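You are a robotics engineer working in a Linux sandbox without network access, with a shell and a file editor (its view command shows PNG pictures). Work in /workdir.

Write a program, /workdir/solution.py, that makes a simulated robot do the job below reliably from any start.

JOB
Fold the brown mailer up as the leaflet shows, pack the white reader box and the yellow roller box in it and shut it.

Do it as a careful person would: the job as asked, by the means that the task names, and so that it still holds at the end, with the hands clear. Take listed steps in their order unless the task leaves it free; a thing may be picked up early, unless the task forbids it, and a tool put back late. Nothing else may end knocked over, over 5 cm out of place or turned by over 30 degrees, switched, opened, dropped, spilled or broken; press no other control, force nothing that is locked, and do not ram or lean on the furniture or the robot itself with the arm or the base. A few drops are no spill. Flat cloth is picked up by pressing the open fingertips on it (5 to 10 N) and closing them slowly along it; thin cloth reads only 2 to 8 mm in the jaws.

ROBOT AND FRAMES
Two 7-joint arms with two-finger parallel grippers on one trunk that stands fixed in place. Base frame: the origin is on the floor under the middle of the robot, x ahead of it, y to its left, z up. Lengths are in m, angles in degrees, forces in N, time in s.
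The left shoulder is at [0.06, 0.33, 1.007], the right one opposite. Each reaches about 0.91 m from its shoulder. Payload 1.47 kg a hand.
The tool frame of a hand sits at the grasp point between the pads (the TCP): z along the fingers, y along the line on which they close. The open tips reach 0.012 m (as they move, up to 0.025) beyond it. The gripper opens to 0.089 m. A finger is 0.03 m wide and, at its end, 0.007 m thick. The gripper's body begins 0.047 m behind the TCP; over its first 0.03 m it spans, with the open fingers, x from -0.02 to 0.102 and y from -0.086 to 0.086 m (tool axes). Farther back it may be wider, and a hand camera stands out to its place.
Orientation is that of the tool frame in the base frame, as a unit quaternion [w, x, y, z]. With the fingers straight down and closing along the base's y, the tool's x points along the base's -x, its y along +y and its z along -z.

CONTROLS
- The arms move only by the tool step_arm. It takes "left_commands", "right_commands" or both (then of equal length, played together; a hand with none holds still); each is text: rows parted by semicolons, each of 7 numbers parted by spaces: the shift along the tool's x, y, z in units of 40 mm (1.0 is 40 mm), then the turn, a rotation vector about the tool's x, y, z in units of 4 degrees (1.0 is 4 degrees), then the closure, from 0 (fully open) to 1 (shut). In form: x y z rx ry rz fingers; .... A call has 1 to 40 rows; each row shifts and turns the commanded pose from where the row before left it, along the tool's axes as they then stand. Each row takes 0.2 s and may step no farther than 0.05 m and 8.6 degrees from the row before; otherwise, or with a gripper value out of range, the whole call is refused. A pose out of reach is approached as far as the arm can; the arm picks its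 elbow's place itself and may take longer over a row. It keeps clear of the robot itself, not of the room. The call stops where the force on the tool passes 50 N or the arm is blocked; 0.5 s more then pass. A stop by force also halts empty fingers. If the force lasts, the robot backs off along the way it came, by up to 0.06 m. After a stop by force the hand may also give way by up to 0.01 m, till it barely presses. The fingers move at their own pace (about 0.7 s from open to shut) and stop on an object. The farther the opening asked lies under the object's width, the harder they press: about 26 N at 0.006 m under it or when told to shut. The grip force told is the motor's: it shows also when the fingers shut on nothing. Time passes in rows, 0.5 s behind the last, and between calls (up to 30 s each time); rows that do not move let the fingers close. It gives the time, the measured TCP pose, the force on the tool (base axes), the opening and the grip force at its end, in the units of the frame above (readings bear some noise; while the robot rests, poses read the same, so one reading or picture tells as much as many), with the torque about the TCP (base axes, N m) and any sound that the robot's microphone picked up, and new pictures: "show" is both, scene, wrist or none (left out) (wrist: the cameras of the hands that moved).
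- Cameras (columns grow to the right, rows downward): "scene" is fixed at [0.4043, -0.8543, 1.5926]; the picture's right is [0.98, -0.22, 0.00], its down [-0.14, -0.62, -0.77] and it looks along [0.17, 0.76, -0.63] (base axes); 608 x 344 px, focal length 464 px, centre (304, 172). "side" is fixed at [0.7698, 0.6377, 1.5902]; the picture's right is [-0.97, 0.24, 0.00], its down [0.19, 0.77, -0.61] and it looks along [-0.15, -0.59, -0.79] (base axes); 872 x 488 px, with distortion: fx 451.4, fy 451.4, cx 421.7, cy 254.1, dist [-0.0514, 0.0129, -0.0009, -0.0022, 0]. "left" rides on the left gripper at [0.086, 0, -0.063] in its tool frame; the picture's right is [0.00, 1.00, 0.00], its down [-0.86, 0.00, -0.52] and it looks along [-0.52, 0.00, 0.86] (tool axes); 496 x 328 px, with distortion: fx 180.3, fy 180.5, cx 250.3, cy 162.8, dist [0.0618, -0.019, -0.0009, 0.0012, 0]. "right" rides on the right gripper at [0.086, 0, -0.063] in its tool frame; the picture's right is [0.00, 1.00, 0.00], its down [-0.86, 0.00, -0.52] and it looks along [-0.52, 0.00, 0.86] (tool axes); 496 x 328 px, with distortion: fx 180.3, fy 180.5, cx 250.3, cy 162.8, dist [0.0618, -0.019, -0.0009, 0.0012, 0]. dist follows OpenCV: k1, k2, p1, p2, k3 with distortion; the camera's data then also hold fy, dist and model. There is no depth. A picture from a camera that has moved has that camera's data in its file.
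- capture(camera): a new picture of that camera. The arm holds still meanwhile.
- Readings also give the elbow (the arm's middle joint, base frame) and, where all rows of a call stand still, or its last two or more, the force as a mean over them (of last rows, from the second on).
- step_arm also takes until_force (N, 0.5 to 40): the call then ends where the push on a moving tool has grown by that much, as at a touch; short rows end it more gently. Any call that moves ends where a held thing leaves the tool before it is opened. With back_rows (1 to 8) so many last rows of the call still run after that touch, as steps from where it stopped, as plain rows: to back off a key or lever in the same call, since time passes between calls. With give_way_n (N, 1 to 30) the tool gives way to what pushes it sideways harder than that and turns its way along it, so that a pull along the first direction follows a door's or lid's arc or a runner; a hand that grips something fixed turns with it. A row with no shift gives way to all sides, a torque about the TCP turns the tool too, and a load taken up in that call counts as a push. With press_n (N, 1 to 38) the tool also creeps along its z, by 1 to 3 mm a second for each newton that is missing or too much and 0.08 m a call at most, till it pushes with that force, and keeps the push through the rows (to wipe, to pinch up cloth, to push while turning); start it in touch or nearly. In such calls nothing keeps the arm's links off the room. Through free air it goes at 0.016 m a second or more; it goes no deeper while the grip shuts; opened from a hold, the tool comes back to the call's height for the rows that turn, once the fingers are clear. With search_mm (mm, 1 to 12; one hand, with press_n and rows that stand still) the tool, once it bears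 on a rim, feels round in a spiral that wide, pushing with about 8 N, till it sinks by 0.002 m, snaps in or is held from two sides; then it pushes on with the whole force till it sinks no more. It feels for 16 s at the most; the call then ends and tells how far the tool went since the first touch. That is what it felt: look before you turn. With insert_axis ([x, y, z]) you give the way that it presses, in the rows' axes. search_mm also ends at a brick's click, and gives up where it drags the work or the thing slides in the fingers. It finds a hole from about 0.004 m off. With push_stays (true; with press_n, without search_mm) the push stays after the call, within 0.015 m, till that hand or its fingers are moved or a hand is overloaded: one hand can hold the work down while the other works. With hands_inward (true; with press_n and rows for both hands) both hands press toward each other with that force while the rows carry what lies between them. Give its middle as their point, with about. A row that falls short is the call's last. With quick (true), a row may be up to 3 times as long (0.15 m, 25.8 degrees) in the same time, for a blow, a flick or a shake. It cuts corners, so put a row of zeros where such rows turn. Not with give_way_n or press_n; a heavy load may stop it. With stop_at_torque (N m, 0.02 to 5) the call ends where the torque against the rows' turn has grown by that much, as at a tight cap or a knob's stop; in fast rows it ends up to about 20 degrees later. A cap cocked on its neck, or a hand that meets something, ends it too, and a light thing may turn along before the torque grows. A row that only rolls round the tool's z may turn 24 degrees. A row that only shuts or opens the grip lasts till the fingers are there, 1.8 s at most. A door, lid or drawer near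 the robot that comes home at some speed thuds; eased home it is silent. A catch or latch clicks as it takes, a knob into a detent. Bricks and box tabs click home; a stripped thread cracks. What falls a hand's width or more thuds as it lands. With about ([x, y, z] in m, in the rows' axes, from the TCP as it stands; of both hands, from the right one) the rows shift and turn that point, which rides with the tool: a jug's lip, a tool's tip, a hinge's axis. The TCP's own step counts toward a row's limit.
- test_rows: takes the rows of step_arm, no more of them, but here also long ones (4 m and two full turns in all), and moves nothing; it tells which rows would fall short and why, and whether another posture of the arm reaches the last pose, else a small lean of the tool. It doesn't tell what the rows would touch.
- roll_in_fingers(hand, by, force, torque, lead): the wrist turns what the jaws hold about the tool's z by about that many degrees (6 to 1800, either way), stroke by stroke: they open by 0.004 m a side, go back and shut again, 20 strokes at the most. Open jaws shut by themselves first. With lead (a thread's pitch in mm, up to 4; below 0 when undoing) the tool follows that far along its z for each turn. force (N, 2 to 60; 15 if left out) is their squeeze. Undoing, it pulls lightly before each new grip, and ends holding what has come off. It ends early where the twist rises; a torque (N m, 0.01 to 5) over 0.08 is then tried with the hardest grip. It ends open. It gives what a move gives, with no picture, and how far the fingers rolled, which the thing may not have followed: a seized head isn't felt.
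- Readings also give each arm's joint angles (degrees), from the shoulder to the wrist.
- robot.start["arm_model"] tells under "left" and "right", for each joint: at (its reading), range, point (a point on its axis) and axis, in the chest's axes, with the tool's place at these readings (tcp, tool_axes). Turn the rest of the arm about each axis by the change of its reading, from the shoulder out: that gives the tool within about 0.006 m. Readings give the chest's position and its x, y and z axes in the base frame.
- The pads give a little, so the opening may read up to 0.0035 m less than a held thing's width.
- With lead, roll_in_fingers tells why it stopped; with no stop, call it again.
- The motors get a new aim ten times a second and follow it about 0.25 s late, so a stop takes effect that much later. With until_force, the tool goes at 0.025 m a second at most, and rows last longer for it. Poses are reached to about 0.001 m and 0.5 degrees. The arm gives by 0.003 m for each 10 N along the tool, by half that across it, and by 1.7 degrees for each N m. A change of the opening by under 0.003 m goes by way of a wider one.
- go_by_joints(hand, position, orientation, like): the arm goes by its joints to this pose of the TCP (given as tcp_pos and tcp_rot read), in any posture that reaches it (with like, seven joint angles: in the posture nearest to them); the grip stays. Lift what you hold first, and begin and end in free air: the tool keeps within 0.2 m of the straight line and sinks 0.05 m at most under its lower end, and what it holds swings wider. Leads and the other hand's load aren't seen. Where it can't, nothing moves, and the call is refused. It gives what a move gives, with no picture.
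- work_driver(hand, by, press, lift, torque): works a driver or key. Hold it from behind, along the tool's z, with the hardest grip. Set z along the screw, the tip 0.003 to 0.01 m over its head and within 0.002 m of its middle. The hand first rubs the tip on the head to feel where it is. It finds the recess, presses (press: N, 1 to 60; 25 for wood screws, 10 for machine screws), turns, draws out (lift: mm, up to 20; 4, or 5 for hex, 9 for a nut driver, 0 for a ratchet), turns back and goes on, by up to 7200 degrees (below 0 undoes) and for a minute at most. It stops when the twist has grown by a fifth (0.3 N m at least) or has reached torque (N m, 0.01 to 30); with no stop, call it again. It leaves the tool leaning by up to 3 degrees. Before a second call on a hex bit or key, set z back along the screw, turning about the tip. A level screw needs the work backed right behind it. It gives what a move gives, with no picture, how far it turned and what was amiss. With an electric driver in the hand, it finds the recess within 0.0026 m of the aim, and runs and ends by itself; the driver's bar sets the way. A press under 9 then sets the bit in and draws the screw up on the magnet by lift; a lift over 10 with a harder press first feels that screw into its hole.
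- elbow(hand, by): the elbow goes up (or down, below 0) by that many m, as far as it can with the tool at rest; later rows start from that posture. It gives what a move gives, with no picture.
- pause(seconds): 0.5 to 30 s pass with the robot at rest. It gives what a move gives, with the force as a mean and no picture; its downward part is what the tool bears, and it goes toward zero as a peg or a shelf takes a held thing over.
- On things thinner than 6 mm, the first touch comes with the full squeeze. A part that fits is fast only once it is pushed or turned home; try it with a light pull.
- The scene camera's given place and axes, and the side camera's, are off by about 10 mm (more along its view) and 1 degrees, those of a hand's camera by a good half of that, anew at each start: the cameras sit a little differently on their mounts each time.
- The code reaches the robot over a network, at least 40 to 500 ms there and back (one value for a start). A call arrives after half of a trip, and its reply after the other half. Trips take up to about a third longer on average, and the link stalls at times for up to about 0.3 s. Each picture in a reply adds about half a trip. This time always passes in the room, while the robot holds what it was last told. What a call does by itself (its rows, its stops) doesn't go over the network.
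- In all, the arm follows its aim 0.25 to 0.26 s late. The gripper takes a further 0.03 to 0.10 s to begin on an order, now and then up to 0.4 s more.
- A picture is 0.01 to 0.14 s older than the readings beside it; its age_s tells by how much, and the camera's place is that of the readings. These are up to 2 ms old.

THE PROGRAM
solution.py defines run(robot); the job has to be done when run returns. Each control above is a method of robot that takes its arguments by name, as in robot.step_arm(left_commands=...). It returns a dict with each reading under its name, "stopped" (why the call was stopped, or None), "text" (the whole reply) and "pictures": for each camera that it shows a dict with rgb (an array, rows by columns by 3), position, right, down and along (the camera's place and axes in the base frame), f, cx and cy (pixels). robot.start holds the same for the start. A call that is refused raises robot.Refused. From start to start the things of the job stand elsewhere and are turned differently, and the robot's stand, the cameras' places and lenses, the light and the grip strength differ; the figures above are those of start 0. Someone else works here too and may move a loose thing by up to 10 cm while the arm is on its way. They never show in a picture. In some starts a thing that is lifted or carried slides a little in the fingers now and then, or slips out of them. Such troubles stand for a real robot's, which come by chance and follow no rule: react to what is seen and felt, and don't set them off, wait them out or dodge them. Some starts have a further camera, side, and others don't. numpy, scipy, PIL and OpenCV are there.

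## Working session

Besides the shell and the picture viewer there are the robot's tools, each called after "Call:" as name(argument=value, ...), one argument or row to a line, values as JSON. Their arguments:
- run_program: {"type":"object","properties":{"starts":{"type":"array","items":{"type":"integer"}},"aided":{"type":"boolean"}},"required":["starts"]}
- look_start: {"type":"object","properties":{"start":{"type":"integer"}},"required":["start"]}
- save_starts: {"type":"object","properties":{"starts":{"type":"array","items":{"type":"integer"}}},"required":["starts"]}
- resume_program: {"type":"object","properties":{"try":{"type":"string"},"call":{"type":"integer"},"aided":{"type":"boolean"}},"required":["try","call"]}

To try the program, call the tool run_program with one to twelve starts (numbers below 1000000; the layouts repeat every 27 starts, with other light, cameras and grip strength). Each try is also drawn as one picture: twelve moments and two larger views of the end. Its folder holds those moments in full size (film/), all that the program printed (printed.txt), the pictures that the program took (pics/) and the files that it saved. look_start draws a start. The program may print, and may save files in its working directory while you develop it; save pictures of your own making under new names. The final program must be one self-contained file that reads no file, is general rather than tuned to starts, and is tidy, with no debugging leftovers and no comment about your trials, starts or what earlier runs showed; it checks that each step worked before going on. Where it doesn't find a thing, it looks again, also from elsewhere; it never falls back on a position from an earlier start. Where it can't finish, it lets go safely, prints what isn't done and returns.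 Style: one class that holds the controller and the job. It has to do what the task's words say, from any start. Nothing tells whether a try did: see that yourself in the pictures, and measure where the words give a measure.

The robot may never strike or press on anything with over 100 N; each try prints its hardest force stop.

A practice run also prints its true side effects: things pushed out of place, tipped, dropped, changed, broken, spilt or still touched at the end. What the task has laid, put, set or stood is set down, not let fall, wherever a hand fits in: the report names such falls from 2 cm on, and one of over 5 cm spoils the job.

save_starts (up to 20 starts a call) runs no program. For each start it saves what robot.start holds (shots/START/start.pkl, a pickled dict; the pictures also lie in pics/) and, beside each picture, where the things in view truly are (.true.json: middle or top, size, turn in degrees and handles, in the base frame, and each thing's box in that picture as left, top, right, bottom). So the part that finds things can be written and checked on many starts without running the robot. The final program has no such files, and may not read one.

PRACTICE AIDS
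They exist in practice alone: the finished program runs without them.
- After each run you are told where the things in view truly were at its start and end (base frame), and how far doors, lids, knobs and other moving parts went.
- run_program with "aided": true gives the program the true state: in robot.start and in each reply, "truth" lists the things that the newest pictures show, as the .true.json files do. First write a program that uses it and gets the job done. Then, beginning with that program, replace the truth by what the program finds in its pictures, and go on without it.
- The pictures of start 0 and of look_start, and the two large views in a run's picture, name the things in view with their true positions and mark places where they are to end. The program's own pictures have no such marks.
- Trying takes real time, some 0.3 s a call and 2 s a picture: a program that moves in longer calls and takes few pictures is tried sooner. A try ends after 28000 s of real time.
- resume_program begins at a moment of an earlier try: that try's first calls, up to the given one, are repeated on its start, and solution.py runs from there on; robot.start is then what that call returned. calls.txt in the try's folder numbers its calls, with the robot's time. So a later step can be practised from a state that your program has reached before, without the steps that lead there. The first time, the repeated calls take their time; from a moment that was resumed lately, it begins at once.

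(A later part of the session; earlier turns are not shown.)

```bash
cd /workdir && cat src/10_motion.py src/20_vision.py
```

```text
class MailerJob:
    """Controller of both arms and the steps of the job. A step that goes wrong raises RuntimeError."""

    def __init__(self, robot):
        self.robot = robot
        self.reading = robot.start
        self.arms = robot.start['arm_model']
        self.chest = np.array(robot.start['chest position']) * 1000
        self.aim = {side: self.pose(side) for side in HAND}
        self.unsure = {side: False for side in HAND}
        self.closure = {side: 0.0 for side in HAND}
        self.mount = {hand: np.zeros(6) for hand in HAND.values()}
        self.clicks = 0
        self.angle = {name: 0.0 for name in PANELS}
        self.done = []
        self.set_frame((450, 0), -90)

    # ---------------------------------------------------------------- frames and readings

    def set_frame(self, middle, yaw):
        self.origin = np.array([middle[0], middle[1], BENCH])
        self.yaw = yaw
        self.axes = yawed(yaw)

    def pose(self, side):
        w, x, y, z = self.reading[HAND[side] + '_tcp_rot']
        return np.array(self.reading[HAND[side] + '_tcp_pos']) * 1000, Rotation.from_quat([x, y, z, w]).as_matrix()

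    def opening(self, side):
        return self.reading[HAND[side] + '_opening'] * 1000

    def force(self, side):
        return self.axes.T @ self.reading[HAND[side] + '_force']

    def tip(self, side, offset=(0, 0, 0)):
        """Measured place of the fingertips in the mailer's frame."""
        position, axes = self.pose(side)
        reach = tip_reach(closure_for(self.opening(side)))
        return self.axes.T @ (position + axes @ (np.array(offset) + [0, 0, reach]) - self.origin)

    def at(self, point, axes, closure=1, offset=(0, 0, 0), side=RIGHT):
        """Waypoint that puts the fingertips, plus an offset in tool axes, at a point of the mailer's frame.

        With side LEFT everything is mirrored, so that one description serves both halves."""
        mirror, flip = np.diag([side, 1, 1]), np.diag([1, side, 1])
        axes = self.axes @ mirror @ axes @ flip
        reach = flip @ offset + [0, 0, tip_reach(closure)]
        return self.origin + self.axes @ mirror @ point - axes @ reach, axes, closure

    def here(self, side, shift=(0, 0, 0), closure=None):
        """The hand's present aim, shifted in the mailer's frame."""
        position, axes = self.aim[side]
        return position + self.axes @ shift, axes, self.closure[side] if closure is None else closure

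    def shifted(self, waypoint, shift):
        return waypoint[0] + self.axes @ shift, waypoint[1], waypoint[2]

    def turned(self, waypoint, point, axis, angle):
        """The waypoint turned about a line of the mailer's frame."""
        turn = rotation(self.axes @ axis, angle)
        pivot = self.origin + self.axes @ point
        return pivot + turn @ (waypoint[0] - pivot), turn @ waypoint[1], waypoint[2]

    # ---------------------------------------------------------------- arm model

    def chain(self, side, joints):
        """TCP, tool axes, and a point and the direction of each joint's axis."""
        arm = self.arms[HAND[side]]
        turn, shift, points, directions = np.eye(3), np.zeros(3), [], []
        for point, axis, rest, joint in zip(arm['point'], arm['axis'], arm['at'], joints):
            point, axis = np.array(point) * 1000 + self.chest, np.array(axis) / np.linalg.norm(axis)
            points.append(turn @ point + shift)
            directions.append(turn @ axis)
            step = rotation(axis, joint - rest)
            shift, turn = shift + turn @ (point - step @ point), turn @ step
        tcp = turn @ (np.array(arm['tcp']) * 1000 + self.chest) + shift
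        return tcp, turn @ np.array(arm['tool_axes']).T, np.array(points), np.array(directions)

    def shoulder(self, side):
        return np.array(self.arms[HAND[side]]['point'][0]) * 1000 + self.chest

    def posture(self, side, waypoint):
        """Joint angles for a waypoint with the elbow up and the wrist bent down, and by how much they miss it."""
        arm = self.arms[HAND[side]]
        low, high = np.array(arm['range']).T + [[3], [-3]]
        low[5] = 0
        toward = waypoint[0] - self.shoulder(side)
        bearing = np.sign(arm['axis'][0][2]) * np.degrees(np.arctan2(toward[1], toward[0]))
        best = None
        for roll in (0, -115, 115):
            joints = np.array([bearing, 25, 0, 90, 0, 55, roll], float)
            for step in range(30):
                tcp, axes, points, directions = self.chain(side, joints)
                error = np.r_[waypoint[0] - tcp, 200 * Rotation.from_matrix(waypoint[1] @ axes.T).as_rotvec()]
                jacobian = np.vstack([np.cross(directions, tcp - points).T, 200 * directions.T])
                jacobian[:, 2] = 0
                change = np.degrees(np.linalg.solve(jacobian.T @ jacobian + 100 * np.eye(7), jacobian.T @ error))
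                joints = np.clip(joints + change * min(1, 25 / (np.abs(change).max() + 1e-9)), low, high)
                if np.abs(change).max() < 0.02:
                    break
            miss = np.linalg.norm(error)
            if best is None or miss < best[1]:
                best = joints, miss
            if miss < 0.5:
                break
        return best

    # ---------------------------------------------------------------- motion

    def note(self, reading):
        self.reading = reading
        self.clicks += sum(line.count('click') for line in reading['text'].split('\n') if line.startswith('heard'))

    def rows(self, paths):
        """Rows of step_arm that take the hands through their waypoints in step."""
        rows = {side: [] for side in paths}
        now = {side: self.aim[side] for side in paths}
        for index in range(max(map(len, paths.values()))):
            goal = {side: path[min(index, len(path) - 1)] for side, path in paths.items()}
            shift = {side: goal[side][0] - now[side][0] for side in paths}
            turn = {side: Rotation.from_matrix(now[side][1].T @ goal[side][1]).as_rotvec(degrees=True)
                    for side in paths}
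            count = 1
            for side in paths:
                rolls = np.linalg.norm(turn[side][:2]) < 1e-4 and np.linalg.norm(shift[side]) < 1e-4
                need = max(np.linalg.norm(shift[side]) / 40, np.linalg.norm(turn[side]) / (23.5 if rolls else 8.5))
                count = max(count, int(np.ceil(need - 1e-6)))
            for side in paths:
                axes = now[side][1]
                for _ in range(count):
                    row = [*(axes.T @ shift[side] / count / 40), *(turn[side] / count / 4), goal[side][2]]
                    rows[side].append(' '.join('%.5f' % number for number in row))
                    axes = axes @ Rotation.from_rotvec(turn[side] / count, degrees=True).as_matrix()
            now = goal
        return rows

    def move(self, paths, **options):
        """Run each hand through its list of waypoints."""
        rows = self.rows(paths)
        short = False
        for first in range(0, len(next(iter(rows.values()))), 40):
            commands = {HAND[side] + '_commands': ';'.join(lines[first:first + 40]) for side, lines in rows.items()}
            self.note(self.robot.step_arm(**commands, **options))
            short = short or 'out of reach' in self.reading['text']
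            if self.reading['stopped']:
                break
        stopped = self.reading['stopped']
        for side, path in paths.items():
            position, axes = self.pose(side)
            push = np.array(self.reading[HAND[side] + '_force'])
            self.closure[side] = path[-1][2]
            if stopped or short or 'press_n' in options:
                self.aim[side], self.unsure[side] = (position - push / ARM_STIFFNESS, axes), True
            elif self.unsure[side] and np.linalg.norm(push) < 2:
                self.aim[side], self.unsure[side] = (position, axes), False
            else:
                self.aim[side] = path[-1][:2]
        if stopped and 'held thing left' in stopped:
            self.move({side: self.rest_of(side, path) for side, path in paths.items()}, **options)
        elif stopped and 'until_force' not in options:
            raise RuntimeError('the arm was stopped: ' + stopped)

    def rest_of(self, side, path):
        """The part of a path that lies ahead of the hand."""
        distances = [np.linalg.norm(waypoint[0] - self.aim[side][0]) for waypoint in path]
        return path[int(np.argmin(distances)):]

    def swing(self, side, waypoint):
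        """Go to a waypoint in free air by the joints, which also unwinds the wrist."""
        x, y, z, w = Rotation.from_matrix(waypoint[1]).as_quat()
        try:
            self.note(self.robot.go_by_joints(hand=HAND[side], position=(waypoint[0] / 1000).tolist(),
                                              orientation=[float(w), float(x), float(y), float(z)],
                                              like=self.posture(side, waypoint)[0].tolist()))
        except self.robot.Refused as refusal:
            raise RuntimeError('the %s arm found no way: %s' % (HAND[side], refusal))
        self.aim[side], self.unsure[side] = self.pose(side), False
        if self.reading['stopped']:
            raise RuntimeError('the arm was stopped: ' + self.reading['stopped'])

    def push(self, side, newtons, direction, waypoints, **options):
        """Creep in a direction of the mailer's frame till the hand pushes with that force."""
        axis = self.aim[side][1].T @ self.axes @ direction
        self.move({side: waypoints}, press_n=newtons, insert_axis=axis.tolist(), **options)

    def press(self, side, newtons, rows=6, want=None):
        """Press down and stay so. A pressing arm also shoves away from its shoulder, which is made up for.

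        With want, the sideways force on the hand is then trimmed to that."""
        outward = (self.axes.T @ (self.aim[side][0] - self.shoulder(side)))[:2]
        trim = np.r_[-0.22 * newtons * outward / np.linalg.norm(outward), 0]
        if want is not None:
            trim[:2] -= 0.5 * np.array(want)
        shares = np.interp(range(rows), [1, rows - 3], [0, 1])
        self.push(side, newtons, (0, 0, -1), [self.here(side, trim * share) for share in shares], push_stays=True)
        for _ in range(0 if want is None else 2):
            excess = self.force(side)[:2] - want
            if np.linalg.norm(excess) < 5:
                break
            self.push(side, newtons, (0, 0, -1), [self.here(side, np.r_[0.45 * excess, 0])] * 3, push_stays=True)

    def settle(self, side, height, offset=(0, 0, 0)):
        """Bring the fingertips to a height more exactly than a plain move does."""
        for _ in range(3):
            error = height - self.tip(side, offset)[2]
            if abs(error) < 0.25:
                break
            self.move({side: [self.here(side, (0, 0, error))]})

    # ---------------------------------------------------------------- pictures

    def view(self, camera, picture):
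        """A picture with its camera's data, sorted by colour into card, bench and the rest."""
        red, green, blue = cv2.split(cv2.GaussianBlur(picture['rgb'].astype(np.float32), (0, 0), 0.6))
        light = red + green + blue + 15
        warmth, greenness = (red - blue) / light, (green - (red + blue) / 2) / light
        card = (warmth > 0.06) & (warmth < 0.32) & (np.abs(greenness) < 0.055)
        bench = (green - red > 0.09 * light) & (np.abs(blue - green) < 0.55 * (green - red))
        window = np.ones((5, 5), np.uint8)
        return dict(
            camera=camera, rgb=picture['rgb'], card=card, bench=bench, dark=light < 130,
            warmth=warmth, greenness=greenness, light=light,
            level=red - blue - (cv2.dilate(red - blue, window) + cv2.erode(red - blue, window)) / 2,
            position=np.array(picture['position']) * 1000,
            axes=np.column_stack([picture['right'], picture['down'], picture['along']]),
            focal=np.array([picture['f'], picture.get('fy', picture['f'])]),
            centre=np.array([picture['cx'], picture['cy']]), dist=picture.get('dist', np.zeros(5)))

    def shots(self, *sides):
        """New views from the cameras of these hands."""
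        return [self.view(HAND[side], self.robot.capture(camera=HAND[side])['pictures'][HAND[side]])
                for side in sides]

    def project(self, view, points, mount=None):
        """Pixels of points of the robot's frame, allowing for how the camera really sits on its mount."""
        mount = self.mount[view['camera']] if mount is None else mount
        local = ((points - view['position']) @ view['axes'] - mount[:3])
        local = local @ Rotation.from_rotvec(mount[3:], degrees=True).as_matrix()
        flat = local[..., :2] / np.maximum(local[..., 2:], np.linalg.norm(local[..., :2], axis=-1)[..., None] / 1.9)
        x, y = flat[..., 0], flat[..., 1]
        k1, k2, p1, p2, k3 = view['dist']
        square = x * x + y * y
        radial = 1 + square * (k1 + square * (k2 + square * k3))
        bent = np.stack([x * radial + 2 * p1 * x * y + p2 * (square + 2 * x * x),
                         y * radial + 2 * p2 * x * y + p1 * (square + 2 * y * y)], -1)
        return bent * view['focal'] + view['centre']

    @staticmethod
    def sample(image, pixels, outside=0.0):
        pixels = np.asarray(pixels, np.float32)
        table = pixels.reshape(len(pixels), -1, 2)
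        values = cv2.remap(image.astype(np.float32), table[..., 0], table[..., 1], cv2.INTER_LINEAR,
                           borderMode=cv2.BORDER_CONSTANT, borderValue=outside)
        return values.reshape(pixels.shape[:-1])

    # ---------------------------------------------------------------- the card model

    def state(self):
        return dict(self.angle, x=self.origin[0], y=self.origin[1], yaw=self.yaw)

    def adopt(self, state):
        self.angle = {name: float(state[name]) for name in PANELS}
        self.set_frame((state['x'], state['y']), state['yaw'])

    @staticmethod
    def placed(state):
        """For each panel, the turn and the shift that take it from the flat blank into the robot's frame."""
        frames = {'base': (yawed(state['yaw']), np.array([state['x'], state['y'], BENCH]))}
        for name, (parent, crease, (out_u, out_v), _) in PANELS.items():
            if parent:
                turn, shift = frames[parent]
                fold, pivot = rotation((out_v, -out_u, 0), state[name]), np.array([*crease, CARD / 2])
                frames[name] = turn @ fold, shift + turn @ (pivot - fold @ pivot)
        return frames

    def rims(self, state):
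        """Points along the rims of all panels, the rims' directions, and the panels' normals."""
        frames = self.placed(state)
        parts = [(RIMS[name][0] @ turn.T + shift, RIMS[name][1] @ turn.T,
                  np.broadcast_to(turn[:, 2], RIMS[name][0].shape)) for name, (turn, shift) in frames.items()]
        return [np.vstack(part) for part in zip(*parts)]

    def silhouette(self, view, state):
        points, _, normals = self.rims(state)
        mask = np.zeros(view['card'].shape, np.uint8)
        ends = np.cumsum([len(RIMS[name][0]) for name in PANELS])[:-1]
        for face in (-CARD / 2, CARD / 2):
            for outline in np.split(self.project(view, points + face * normals), ends):
                cv2.fillPoly(mask, [np.int32(np.round(outline * 8))], 1, shift=3)
        return mask

    def overlap(self, views, state):
        """How much card, less how much bench, the model covers."""
        total = 0
        for view in views:
            mask = self.silhouette(view, state) > 0
            total += 1.2 * view['card'][mask].sum() - 0.8 * view['bench'][mask].sum() - 0.2 * mask.sum()
        return total

    def match_outline(self, view, state, reach):
        """Pair points of the model's outline with the nearest border of the card in a view.

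        Gives the points' numbers, faces, outward directions, partners and weights, and how many showed at all."""
        points, tangents, normals = self.rims(state)
        pixels = self.project(view, points)
        along = self.project(view, points + tangents) - pixels
        scale = np.linalg.norm(along, axis=1) + 1e-9
        outward = np.c_[along[:, 1], -along[:, 0]] / scale[:, None]
        lift = ((self.project(view, points + normals * CARD / 2) - pixels) * outward).sum(1)
        steps = np.abs(lift)[:, None, None] + np.array([1.6, 3.2])[:, None]
        mask = self.silhouette(view, state)
        ahead, behind = (self.sample(mask, pixels[:, None] + way * steps * outward[:, None], 0.5).mean(1)
                         for way in (1, -1))
        index = np.flatnonzero((np.minimum(ahead, behind) < 0.05) & (np.maximum(ahead, behind) > 0.95))
        if not len(index):
            return None
        way = np.sign(behind - ahead)[index]
        outward, face = outward[index] * way[:, None], np.sign(lift[index] * way) * CARD / 2
        pixels = pixels[index] + outward * np.abs(lift[index])[:, None]

        limit = np.maximum(reach * view['focal'][0] / np.linalg.norm(points[index] - view['position'], axis=1), 2)
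        span = np.ceil(min(limit.max(), 25)) + 2
        offsets = np.arange(-span, span + 0.1, 0.5)
        probes = pixels[:, None] + offsets[:, None] * outward[:, None]
        level, card, bench, dark = (self.sample(view[name], probes, outside) for name, outside in
                                    (('level', 0), ('card', 0), ('bench', 0), ('dark', 1)))
        before, after = level[:, 4:-5], level[:, 5:-4]
        border = (before > 0) & (after <= 0) & (card[:, :-9] > 0.5) & (card[:, 9:] < 0.5)
        weight = border * np.where(bench[:, 9:] > 0.5, 1.0, np.where(dark[:, 9:] > 0.3, 0.0, 0.25))
        place = offsets[4:-5] + 0.5 * before / np.where(border, before - after, 1)
        merit = weight * np.maximum(1 - 0.8 * np.abs(place) / limit[:, None], 0) * (np.abs(place) < limit[:, None])
        best = np.arange(len(index)), merit.argmax(1)
        hit = merit[best] > 0
        middle = len(offsets) // 2
        showing = ((card + bench)[:, [middle - 5, middle + 5]] > 0.5).all(1) | hit
        partners = pixels + place[best][:, None] * outward
        weight = weight[best] * np.minimum(4 * scale[index], 2) / 2
        return index[hit], face[hit], outward[hit], partners[hit], weight[hit], showing.sum()

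    def fit(self, views, state, spread, calibrate=False, reaches=(12, 8, 5, 3, 2, 2), prior=None):
        """Refine the values named in spread, which says how far off each may be, till the outlines agree.

        Gives the new state, the share of the visible outline that agrees, and what doubt remains in each value."""
        state, prior, names = dict(state), prior or state, list(spread)
        cameras = sorted({view['camera'] for view in views}) if calibrate else []
        sigma = np.r_[list(spread.values()), [6, 6, 6, 0.7, 0.7, 0.7] * len(cameras)]
        for reach in reaches:
            offset = np.concatenate([[state[name] - prior[name] for name in names]]
                                    + [self.mount[camera] for camera in cameras])
            normal, gradient = np.diag(sigma ** -2.0), -offset / sigma ** 2
            models = [self.rims(state)] + [self.rims(dict(state, **{name: state[name] + 0.1})) for name in names]
            agreeing, showing = 0, 1
            for view in views:
                pairs = self.match_outline(view, state, reach)
                if pairs is None or not len(pairs[0]):
                    continue
                index, face, outward, partners, weight, shown = pairs
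                points = [model[0][index] + face[:, None] * model[2][index] for model in models]
                pixels = self.project(view, points[0])
                moved = [self.project(view, other) for other in points[1:]]
                for camera in cameras:
                    moved += [self.project(view, points[0], self.mount[camera] + step)
                              if camera == view['camera'] else pixels for step in 0.1 * np.eye(6)]
                jacobian = ((np.array(moved) - pixels) * outward).sum(2).T / 0.1
                error = ((partners - pixels) * outward).sum(1)
                pixel = np.linalg.norm(points[0] - view['position'], axis=1) / view['focal'][0]
                noise = np.hypot(0.5, 0.5 / pixel)
                weight = weight / (1 + (error / (noise * reach / 2)) ** 2) / noise ** 2 / 6
                normal = normal + jacobian.T @ (jacobian * weight[:, None])
                gradient = gradient + jacobian.T @ (weight * error)
                agreeing, showing = agreeing + (np.abs(error) < 2.5 * noise).sum(), showing + shown
            change = np.linalg.solve(normal, gradient)
            for name, step in zip(names, change):
                state[name] += step
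            for camera, step in zip(cameras, change[len(names):].reshape(-1, 6)):
                self.mount[camera] = self.mount[camera] + step
        return state, agreeing / showing, dict(zip(names, np.sqrt(np.diag(np.linalg.inv(normal)))))

    def find_blank(self, views):
        """Place and yaw at which the flat blank's shape best matches the card seen on the bench."""
        grid = self.bench_grid(6, CARD)
        evidence = sum(self.sample(view['card'] * 1.0 - view['bench'], self.project(view, grid)) for view in views)
        evidence = np.pad(np.clip(evidence, -1, 1), 50).astype(np.float32)
        best = (0, None)
        for yaw in range(-180, 180, 4):
            shape = np.zeros((101, 101), np.uint8)
            for panel in PANELS.values():
                corners = np.array(panel[3]) @ yawed(yaw)[:2, :2].T / 6 + 50
                cv2.fillPoly(shape, [np.int32(np.round(corners[:, ::-1]))], 1)
            template = 2.0 * shape - cv2.dilate(shape, np.ones((7, 7), np.uint8))
            score = cv2.matchTemplate(evidence, template.astype(np.float32), cv2.TM_CCORR) / shape.sum()
            cell = np.unravel_index(score.argmax(), score.shape)
            if score[cell] > best[0]:
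                best = score[cell], dict({name: 0.0 for name in PANELS}, x=grid[cell][0], y=grid[cell][1], yaw=yaw)
        return best[1] if best[0] > 0.75 else None

    @staticmethod
    def bench_grid(cell, height=0.0):
        x, y = np.meshgrid(np.arange(*AREA[0], cell), np.arange(*AREA[1], cell), indexing='ij')
        return np.stack([x, y, np.full(x.shape, BENCH + height)], -1)
```

```bash
cd /workdir && cat steps.py
```

```text
from dev import *
def settle(c,h,z,off):
    for k in range(3):
        e=z-c.tip(h,off)[2]
        if abs(e)<.25: break
        c.play(**{h:[c.here(h,[0,0,e])]})
def flip(c,A=65,N=10):
    W=c.W; off=(15,0,0); RL=ori(90,15,90); RR=ori(90,1,90); U=30
    c.hold('left',(-15,92),RL,0,f=30,other=dict(right=[W([U,-122,1.2],RR,1,off)]),want=(0,3))
    settle(c,'right',.4,off)
    c.play(right=[c.here('right')]*7,press_n=N,insert_axis=c.axis('right',[0,1,0]))
    t=c.tip('right',off);print('edge',t,c.F('right'),c.F('left'))
    r=min(56.5-t[1],175)
    P=lambda a,r:[U,56.5-r*cosd(a)-1.3*sind(a),1.2+r*sind(a)-1.3*cosd(a)]
    pre=lambda a:np.interp(a,[0,10,35,45,65],[0.5,1.5,2.5,5,20])
    c.play(right=[W(P(a,r-pre(a)),RR,1,off) for a in np.arange(2,A+1,3)])
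    print('flip',c.tip('right',off),c.F('right'),c.F('left'),c.ang('front wall','back wall'))
    c.play(right=[W(P(a,r-20),RR,1,off) for a in (55,45)]+[W(P(35,r+5),RR,1,off),W(P(28,r+30),RR,1,off)])
    c.play(left=[c.here('left',[0,0,30]),W([-15,24,50],RL,0)])
    c.play(left=[W([-15,24,z],RL,0) for z in range(40,12,-4)])
def front(c,N=12,A=149):
    W=c.W; off=(15,0,0); RL=ori(90,20,90); RR=ori(90,1,90); U=35
    c.hold('left',(-15,24),RL,0,f=30,other=dict(right=[W([U,-128,15],RR,1,off)]),want=(0,3))
    c.locate('side')
    c.play(right=[W([U,-122,1.2],RR,1,off)]); settle(c,'right',.4,off)
    c.play(right=[c.here('right')]*7,press_n=N,insert_axis=c.axis('right',[0,1,0]))
    t=c.tip('right',off);print('edge',t,c.F('right'))
    P=lambda a,r,u=U:[u,-56.5-r*cosd(a)-1.3*sind(a),1.2+r*sind(a)-1.3*cosd(a)]
    r=min(-56.5-t[1],61)-2
    c.play(right=[W(P(a,r),RR,1,off) for a in range(4,57,4)])
    print('lift',c.F('right'),c.ang('front wall'))
    R2=lambda a:ori(90,np.interp(a,[115,150],[35,17]),-90); U=80
    c.play(right=[W(P(56,70),RR,1,off),W(P(30,82,50),ori(90,15,-90),1,off),W([U,-130,20],R2(0),1,off)]+[W(P(a,52,U),R2(a),1,off) for a in [*range(20,141,10),A]])
    print('over',c.F('right'),c.ang('front wall','left front ear'))
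    c.play(right=[W(P(a,54,U),R2(a),1,off) for a in range(135,70,-15)]+[W([U,-80,90],R2(0),1,off)])
    print('free',c.ang('front wall','left front ear','back wall'))
def arcpt(a,r,u): return np.array([u,56.5+r*cosd(a)+1.3*sind(a),1.2+r*sind(a)-1.3*cosd(a)])
def back(c,A=149):
    W=c.W; RL=ori(180,5,180)
    R0=look([.77,0,.64],[-1,0,0]); R1=look([.88,.15,.45],[-.3,0,1])
    T=lambda a,r,u,R:W(touch(arcpt(a,r,u),[0,-sind(a),cosd(a)],R),R,1)
    c.play(left=[c.here('left',[0,0,25]),W([-60,0,90],ori(120),.2),W([-205,0,70],RL,.2)],right=[W([140,-80,110],ori(90,15,-45),1),W([230,60,110],ori(140,20,0),1),W([150,228,90],R0,1)])
    c.hold('left',(-205,0),RL,.2,f=25,other=dict(right=[W([115,228,50],R0,1),W([100,228,34],R0,1),W([76,228,33],R0,1)]))
    print('under',c.F('right'),c.ang('back wall','lid'))
    c.play(right=[T(a,r,66,slerp(R0,R1,k)) for a,r,k in((25,182,.3),(35,182,.7),(45,182,1),(55,182,1),(65,182,1))])
    R2=ori(180,28,45); RA=lambda a:slerp(R1,R2,np.interp(a,[95,135],[0,1])); r=lambda a:np.interp(a,[75,95,115,135,145],[180,150,100,60,52])
    c.play(right=[T(a,r(a),62,RA(a)) for a in [*range(75,136,10),140,145,A]])
    print('over',c.F('right'),c.ang('back wall','lid','tuck flap','right lid wing','left outer wall','right back ear','front wall')); c.see('side','scene')
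    c.play(right=[T(a,r(a),62,RA(a)) for a in range(145,64,-10)]+[W([190,130,170],R1,1)])
    print('free',c.ang('back wall','lid','tuck flap','right lid wing','right back ear','front wall'))
def ear(c,s,k,E=152):
    """s side, k=+1 back, -1 front"""
    h=HAND[s]; W=lambda p,R:c.W(mir(s,p),mirR(s,R),1); names=[h+(' back' if k>0 else ' front')+' ear','back wall' if k>0 else 'front wall']
    z=20 if k>0 else 16
    def P(e,r,R,lean):
        n=np.array([-sind(e),-k*cosd(e),0]); p=np.array([95+r*cosd(e),k*(56.5+z*np.tan(np.radians(lean))-r*sind(e)),z])
        return touch(p-1.3*n,n,R)
    if k>0: RR=lambda e:ori(np.interp(e,[0,120],[0,-25]),np.interp(e,[0,45,135],[30,30,15]),np.interp(e,[0,60,150],[0,0,-70])); r=lambda e:np.interp(e,[0,60,100],[52,45,38])
    else: RR=lambda e:ori(0,12,0); r=lambda e:np.interp(e,[0,60,100],[46,40,36])
    ln=(lambda e:np.interp(e,[0,90,150],[0,8,20])) if k>0 else (lambda e:15)
    p0=P(0,r(0),RR(0),15)+[0,k*(14 if k>0 else 30),0]
    c.play(**{h:[W(p0+[60,0,90],RR(0)),W(p0+[25,0,45],RR(0)),W(p0,RR(0))]+[W(P(e,r(e),RR(e),ln(e)),RR(e)) for e in range(0,91,15)]})
    print('ear90',c.F(h),c.ang(*names,h+' lid wing','lid'))
    c.play(**{h:[W(P(e,r(e),RR(e),ln(e)),RR(e)) for e in (105,120,135,E)]})
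    print('earover',c.F(h),c.ang(*names,h+' lid wing','lid'))
    back=[P(e,r(e),RR(e),ln(e)) for e in (130,110,90,70)]
    c.play(**{h:[W(p,RR(e)) for p,e in zip(back,(130,110,90,70))]+[W(back[-1]+[45,-k*5,70],RR(70))]})
    print('earfree',c.ang(*names))
def begin(c):
    c.joints('left',c.W([-15,92,120],ori(90,15,90),0)); c.joints('right',c.W([30,-130,120],ori(90),1))
def d2(a): return np.array([cosd(a),sind(a)])
def EP(c,s,u,z,g): return c.W(mir(s,[u,1,z]),mirR(s,ori(-90,9,-90)),g)
def pinch_ears(c,s,Z=26):
    h=HAND[s]; nm=[h+' front ear',h+' back ear','front wall','back wall',h+' outer wall']
    W=lambda u,z,g:EP(c,s,u,z,g)
    c.joints(h,c.W(mir(s,[110,-50,140]),mirR(s,ori(-90,9,-90)),.7)); c.play(**{h:[W(100,110,.7)]}); c.see(h)
    c.play(**{h:[W(100,90,.7),W(100,Z+4,.7),W(98,Z,.8),W(96,Z,.9),W(95,Z,1),W(95,Z,1)]}); print('pinched',c.tip(h),c.F(h),c.ang(*nm))
def press(c,h,f,n=8,**kw):
    out=c.M.T@(c.cmd[h][0]-c.arm[h].P[0]); d=np.r_[-.2*f*out[:2]/np.linalg.norm(out[:2]),0]
    c.play(**{h:[c.here(h,d*k) for k in np.interp(range(n),[1,n-3],[0,1])]},press_n=f,insert_axis=c.axis(h,[0,0,-1]),push_stays=True)
def drag(c,s):
    h=HAND[s]; nm=[h+' front ear',h+' back ear','front wall','back wall','lid']
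    press(c,h,28,12); print('dragged',c.tip(h),c.F(h),c.ang(*nm))
def strip(t1,t2,r):
    """point on the outer face, r from the top hinge"""
    return np.array([98.3,1.2])+61*d2(t1)+r*d2(t1+t2)+1.25*d2(t1+t2-90)
def turn(c,w,p,axis,a):
    """waypoint w turned about the axis through p (mailer frame, mm)"""
    Q=c.M@Rot.from_rotvec(np.radians(a)*np.array(axis,float)).as_matrix()@c.M.T; P=c.O+c.M@np.array(p,float)/1000
    return (P+Q@(w[0]-P),Q@w[1],w[2])
def FW(c,s,r,g,a=75,u=50): return c.W(mir(s,[u,-56.5-r*cosd(a),1.2+r*sind(a)]),mirR(s,ori(0,90-a,-90)),g)
def grab(c,s,press_n=15):
    h=HAND[s]
    c.play(**{h:[FW(c,s,110,.55,72),FW(c,s,60,.55,72),FW(c,s,18,.55,72),FW(c,s,18,.8,73),FW(c,s,18,1),FW(c,s,18,1)]})
    if press_n: press(c,h,press_n,6)
    c.locate('side'); print('grab',c.tip(h),c.F(h),c.last[h+'_opening'])
def drop(c,s):
    h=HAND[s]
    c.play(**{h:[FW(c,s,18,1),FW(c,s,18,.7),FW(c,s,18,.6,72),FW(c,s,110,.6,72),c.W(mir(s,[200,-40,170]),mirR(s,ori(0,10,0)),1)]})
def edge(a,t): return np.array([-98.3,1.2])+196.6*d2(a)+128*d2(a+t)
def EG(c,s,V,p,lean=35,az=180,hh=14):
    q=p+d2(-lean)*(15*abs(cosd(az))+11.5*abs(sind(az)))
    return c.W(mir(s,[q[0],V,q[1]]),mirR(s,ori(az,lean,0)),1,(0,0,-hh))
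def logger(c,s):
    h=HAND[s]; o=HAND[-s]; nm=[h+x for x in(' outer wall',' wall top',' inner wall',' front ear',' back ear')]+['front wall','back wall']
    def log(t): print(t,'tip',c.tip(h),'op %.1f'%(c.last[h+'_opening']*1000),'F',c.F(h),c.F(o),c.ang(*nm))
    return log
def raise_(c,s,V=-10,T=9):
    h=HAND[s]; o=HAND[-s]; log=logger(c,s); E=lambda *a,**k:EG(c,s,V,*a,**k)
    w0=FW(c,-s,18,1); tilt=lambda a:turn(c,w0,[-s*98.3,0,0],[0,-s,0],a)
    c.joints(h,E(np.array([245,120]))); c.see(h,'side')
    c.play(**{o:[tilt(a) for a in np.linspace(0,T,6)]}); log('tilted'); c.see('side')
    c.play(**{h:[E(edge(T,0)+[20,10],hh=28),E(edge(T,0)+[10,-3],hh=28),E(edge(T,0),hh=28)]})
    ks=np.linspace(.1,1,10)
    c.play(**{h:[E(edge(T*(1-k),40*k),hh=28-14*k) for k in ks],o:[tilt(T*(1-k)) for k in ks]}); log('flat')
    up=lambda t:E(edge(0,t),np.interp(t,[40,85],[35,0]),180,np.interp(t,[50,80],[14,22]))
    c.play(**{h:[up(t) for t in np.arange(45,96,5)]}); log('up')
    c.play(**{h:[up(t) for t in range(85,34,-10)]+[E(edge(0,35)+[35,10]),E(np.array([245,170]))]}); log('free')
def roll(c,s,V=-30,skip=False):
    h=HAND[s]; log=logger(c,s); E=lambda *a,**k:EG(c,s,V,*a,**k)
    def A(q,w=0,d=4.6,lean=0,hh=0): return c.W(mir(s,[q[0],V,q[1]]),mirR(s,ori(-90,lean,0)),1-w/88.9,(0,s*(w/2+d),-hh))
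    if not skip: c.joints(h,E(np.array([245,150]))); c.see(h,'side')
    if not skip: c.play(**{h:[E(edge(0,25)+[25,15])]+[E(edge(0,t),np.interp(t,[40,80],[35,0]),np.interp(t,[60,90],[180,270]),np.interp(t,[50,80],[14,22])) for t in np.arange(25,91,5)]}); log('up')
    if not skip: c.play(**{h:[A(strip(90,t,47),0,11.5,0,7.5) for t in range(5,46,5)]}); log(45)
    c.play(**{h:[A(strip(90,45+4.5*i,44+.5*i),6.5*i,6) for i in range(1,11)]}); log(90)
    def P3(t,r):
        f=90+t; q=np.array([91.4,62.2])+r*d2(f)+1.25*d2(f-90); return A(q,100-q[0],0)
    R=mirR(s,ori(-90)); P=lambda w,z:c.W(mir(s,[100.5-w/2,V,z]),R,1-w/88.9)
    c.play(**{h:[P3(t,r) for t,r in((100,48),(110,48),(120,48),(130,50),(140,50))]+[P(42,20),P(38,11)]}); log(140)
    c.play(**{h:[P(31,10),P(26,11),P(21,13),P(17,15),P(13,17),P(10,19)]}); log('in')
    seat(c,s,V)
def seat(c,s,V=-30):
    h=HAND[s]; log=logger(c,s); R=mirR(s,ori(-90)); W=lambda z,g,v=V:c.W(mir(s,[95,v,z]),R,g)
    c.play(**{h:[W(20,1),W(20,1)]}); log('pinch')
    press(c,h,34,10); log('dragged')
def wallhold(c,s,V=-10):
    h=HAND[s]; log=logger(c,s); R=mirR(s,ori(-90,9,-90)); W=lambda z,g:c.W(mir(s,[95,V,z]),R,g)
    c.play(**{h:[W(90,.7),W(90,.7),W(50,.7),W(20,.7),W(20,1),W(20,1)]}); press(c,h,20,6); log('wallhold')
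def unlock(c,s):
    h=HAND[s]; p=c.tip(h); W=lambda u,z,g,v=p[1]:EW(c,s,u,z,g,v)
    c.play(**{h:[W(s*p[0],p[2]+1,1),W(s*p[0],p[2]+2,.9),W(94,20,.85),W(99,40,.75),W(100,110,.75),W(130,150,1,-30)]})
def ease(c,h,w):
    """take the push off and bring the measured pose to w"""
    for k in range(3):
        e=c.M.T@(w[0]-c.pose(h)[0])*1000; F=c.F(h)
        if k==0: e=e+F/2.6
        elif np.linalg.norm(e)<.7: break
        c.play(**{h:[c.here(h,e/2),c.here(h,e)]}); print('  ease',c.tip(h),c.F(h))
    c.cmd[h]=c.pose(h); c.lost[h]=False
def EW(c,s,u,z,g,v=1): return c.W(mir(s,[u,v,z]),mirR(s,ori(-90,9,-90)),g)
def upright(c,s):
    """hand s takes the ears while the other holds the front wall"""
    h,o=HAND[s],HAND[-s]; nm=[h+' front ear',h+' back ear','front wall','back wall',h+' outer wall']; Z=31
    W=lambda u,z,g,v=6.5:EW(c,s,u,z,g,v)
    c.joints(h,W(125,150,1,-30)); c.play(**{h:[W(100,110,.7)],o:[FW(c,-s,18,1,a) for a in (80,85,91)]}); press(c,o,10,5); c.locate(h,'side')
    c.play(**{h:[W(100,90,.7),W(100,Z+4,.7),W(98,Z,.8),W(95,Z,.9),W(93,Z,1),W(92,Z,1)]}); print('pinched',c.tip(h),c.F(h),c.ang(*nm))
    for k in range(3):
        if k: c.play(**{h:[c.here(h)]*8},press_n=38,insert_axis=c.axis(h,[0,0,-1]),push_stays=True)
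        else: press(c,h,38,14)
        print('dragged',c.tip(h),c.F(h),c.F(o),c.ang(*nm))
        if c.tip(h)[2]<7: break
    p=c.tip(h); ease(c,h,W(p[0],p[2]+3.5,1,p[1])); print('eased',c.ang(*nm))
    c.play(**{o:[FW(c,-s,18,1,91),FW(c,-s,18,.7,91),FW(c,-s,18,.6,91),FW(c,-s,110,.6,91)]})
def lock(c,s):
    h,o=HAND[s],HAND[-s]; nm=[h+' front ear',h+' back ear','front wall','back wall',h+' outer wall']
    W=lambda u,z,g:EW(c,s,u,z,g)
    c.joints(h,EW(c,s,110,140,.7,-50)); c.play(**{h:[W(98,110,.7)]}); c.locate(h,'side')
    c.play(**{h:[W(98,90,.7),W(98,30,.7),W(95,24,.8),W(91,18,.9),W(91,8,.9)]})
    press(c,h,20,6); print('landed',c.tip(h),c.F(h),c.ang(*nm))
    c.play(**{h:[c.here(h)[:2]+(1,)]*3},press_n=22,insert_axis=c.axis(h,[0,0,-1]),push_stays=True); print('locked',c.tip(h),c.F(h),c.ang(*nm))
    p=c.tip(o); W=lambda u,z,g,v=p[1]:EW(c,-s,u,z,g,v)
    c.play(**{o:[W(-s*p[0],p[2],.9),W(94,20,.85),W(99,40,.75),W(100,110,.75),W(130,150,1,-30)]})

def WH(c,s,z,g,V=-22): return c.W(mir(s,[95,V-(z-42)*.3,z]),mirR(s,ori(-90,18,-90)),g)
def wallhold(c,s):
    h=HAND[s]; W=lambda z,g:WH(c,s,z,g)
    c.play(**{h:[W(90,.7),W(90,.7),W(42,.7),W(42,1),W(42,1)]}); press(c,h,18,6); print('wallhold',c.tip(h),c.F(h))
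def wallfree(c,s):
    h=HAND[s]; W=lambda z,g:WH(c,s,z,g)
    c.play(**{h:[W(42,1),W(42,.7),W(42,.7),W(100,.7),c.W(mir(s,[190,-50,150]),mirR(s,ori(-90,18,-90)),.7)]})
def lidlog(c,t): print(t,'R',c.tip('right'),'%.0f'%(c.last['right_opening']*1000),c.F('right'),'L',c.F('left'),c.ang('lid','tuck flap','right lid wing','left lid wing'))
def lidpt(th,u,l,n=0): return np.array([u,56.5-l*sind(th)-n*cosd(th),62+l*cosd(th)-n*sind(th)])
def tuck(c,th=4,A=112,s=1):
    h=HAND[s]; R0=look([1,0,0],[0,0,1]); H=lidpt(th,0,109.7)
    T=lambda a,u,g:turn(c,c.W(mir(s,H+[u,0,28]),mirR(s,R0),g),H,[1,0,0],th+a)
    c.joints(h,T(0,190,.5)); c.see(h)
    c.play(**{h:[T(0,110,.5),T(0,66,.5),T(0,66,1),T(0,66,1)]}); lidlog(c,'tuck pinch')
    c.play(**{h:[T(a,66,1) for a in np.linspace(0,A,15)[1:]]}); lidlog(c,'tuck over')
    c.play(**{h:[T(a,66,1) for a in np.linspace(A,60,8)[1:]]+[T(60,66,.7),T(60,66,.7),T(60,160,.7),T(20,200,1)]}); lidlog(c,'tuck free')
def wing(c,s,th=4,A=152,jump=False):
    h=HAND[s]; RR=lambda e:look([cosd(np.interp(e,[0,60,150],[20,5,-20])),sind(np.interp(e,[0,60,150],[20,5,-20])),.4],[0,0,1])
    def P(e,r=None):
        r=r or np.interp(e,[0,60,120],[42,40,38]); t=th+np.interp(e,[0,30,90,150],[0,7,0,-7])
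        p=lidpt(t,86.6+r*cosd(e),56,r*sind(e)); n=lidpt(t,-sind(e),0,cosd(e))-lidpt(t,0,0)
        return touch(p-1.3*n,n,RR(e))
    W=lambda p,e:c.W(mir(s,p),mirR(s,RR(e)),1)
    if jump: c.joints(h,W(P(0)+[70,15,40],0))
    c.play(**{h:[W(P(0)+[70,15,40],0),W(P(0)+[30,15,0],0),W(P(0)+[0,12,0],0)]+[W(P(e),e) for e in range(0,46,15)]}); lidlog(c,'wing45')
    c.play(**{h:[W(P(e),e) for e in (60,75,90,105,120,135,A)]}); lidlog(c,'wingover')
    c.play(**{h:[W(P(e),e) for e in (135,120,100,80,60)]+[W(P(60)+[60,-20,20],60),W(P(60)+[110,-20,50],60)]}); lidlog(c,'wingfree')
def funnel(c,s=-1,lean=28,V=-3,U=85):
    h=HAND[s]; R=mirR(s,ori(0,lean,0))
    W=lambda du,z:c.W(mir(s,[U+du,V,z]),R,1,(-15,0,0))
    z=63.5+(99.5-U)*np.tan(np.radians(lean))
    c.joints(h,W(110,z+70)); c.play(**{h:[W(70,z+30),W(40,z+5),W(0,z+3)]}); press(c,h,15,6); print('funnel',c.tip(h,(-15,0,0)),c.F(h))
def shut(c,th0=4):
    h='right'
    def V(th,l,uF,w,az=40,lean=22,gap=0):
        R=ori(az,lean,0); p=lidpt(th,0,l,-1.3-gap); p[0]=uF-(R@[0,w,0])[0]
        return c.W(p,R,1-w/88.9,(-15,-w/2,0))
    up=lambda w,d:(w[0]+c.M@np.array(d)/1000,w[1],w[2])
    w=V(th0,78,125,85,gap=10)
    c.joints(h,up(w,[40,0,90])); c.play(right=[up(w,[40,0,90]),up(w,[10,0,40]),w]); lidlog(c,'V0'); c.see(h)
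    c.play(right=[V(10,76,110,70),V(18,72,97,58),V(26,66,88,52),V(34,60,84,50),V(40,57,84,50)]); lidlog(c,'V40')
    c.play(right=[V(t,56,84,48) for t in (44,48,51,54)]); lidlog(c,'V54'); c.see(h,'side','left')
    def B(th,l,u,w,az,R):
        return c.W(lidpt(th,u,l,-1.3),R,1-w/88.9,(-15,-w/2,0))
    def Q(th,l,psi,r,u=45):
        b=lidpt(th,u,l,-1.3); f=lidpt(th,u,109.7+r*cosd(psi)+1.3*sind(psi),r*sind(psi)-1.3*cosd(psi)); d=f-b; w=np.linalg.norm(d)
        return c.W(b,ori(0,np.degrees(np.arctan2(-d[2],-d[1])),-90),1-w/88.9,(0,-w/2,0))
    c.play(right=[B(54,60,55,70,40,ori(40,18,10)),B(54,66,55,88,35,ori(35,14,60)),B(54,68,50,88,18,ori(18,15,90)),B(54,68,35,88,0,ori(0,15,90))]); lidlog(c,'round')
    c.play(right=[Q(54,68,p,r) for p,r in((55,44),(70,42),(85,40),(100,38),(115,36))]); lidlog(c,'tuck115')
    c.play(right=[Q(t,68,p,r) for t,p,r in((57,115,35),(60,115,34),(63,113,32),(66,110,30),(69,106,28))]); lidlog(c,'tuckin'); c.see(h,'side')
    c.play(left=[c.here('left',[-5,0,12]),c.here('left',[-60,0,80])])
    E=lambda th,l,ln:c.W(lidpt(th,30,l,-1.3),ori(0,ln,90),.35,(0,-28.9-(4.6 if ln>0 else 0),0))
    c.play(right=[E(70,72,-8),E(74,76,5),E(80,80,14),E(86,84,18),E(90,86,18),E(93,86,18)]); lidlog(c,'down')
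    c.play(right=[E(90,86,18),E(85,86,18),E(75,86,18),c.here(h,[30,0,110])]); lidlog(c,'free'); c.see(h,'side','scene')
```

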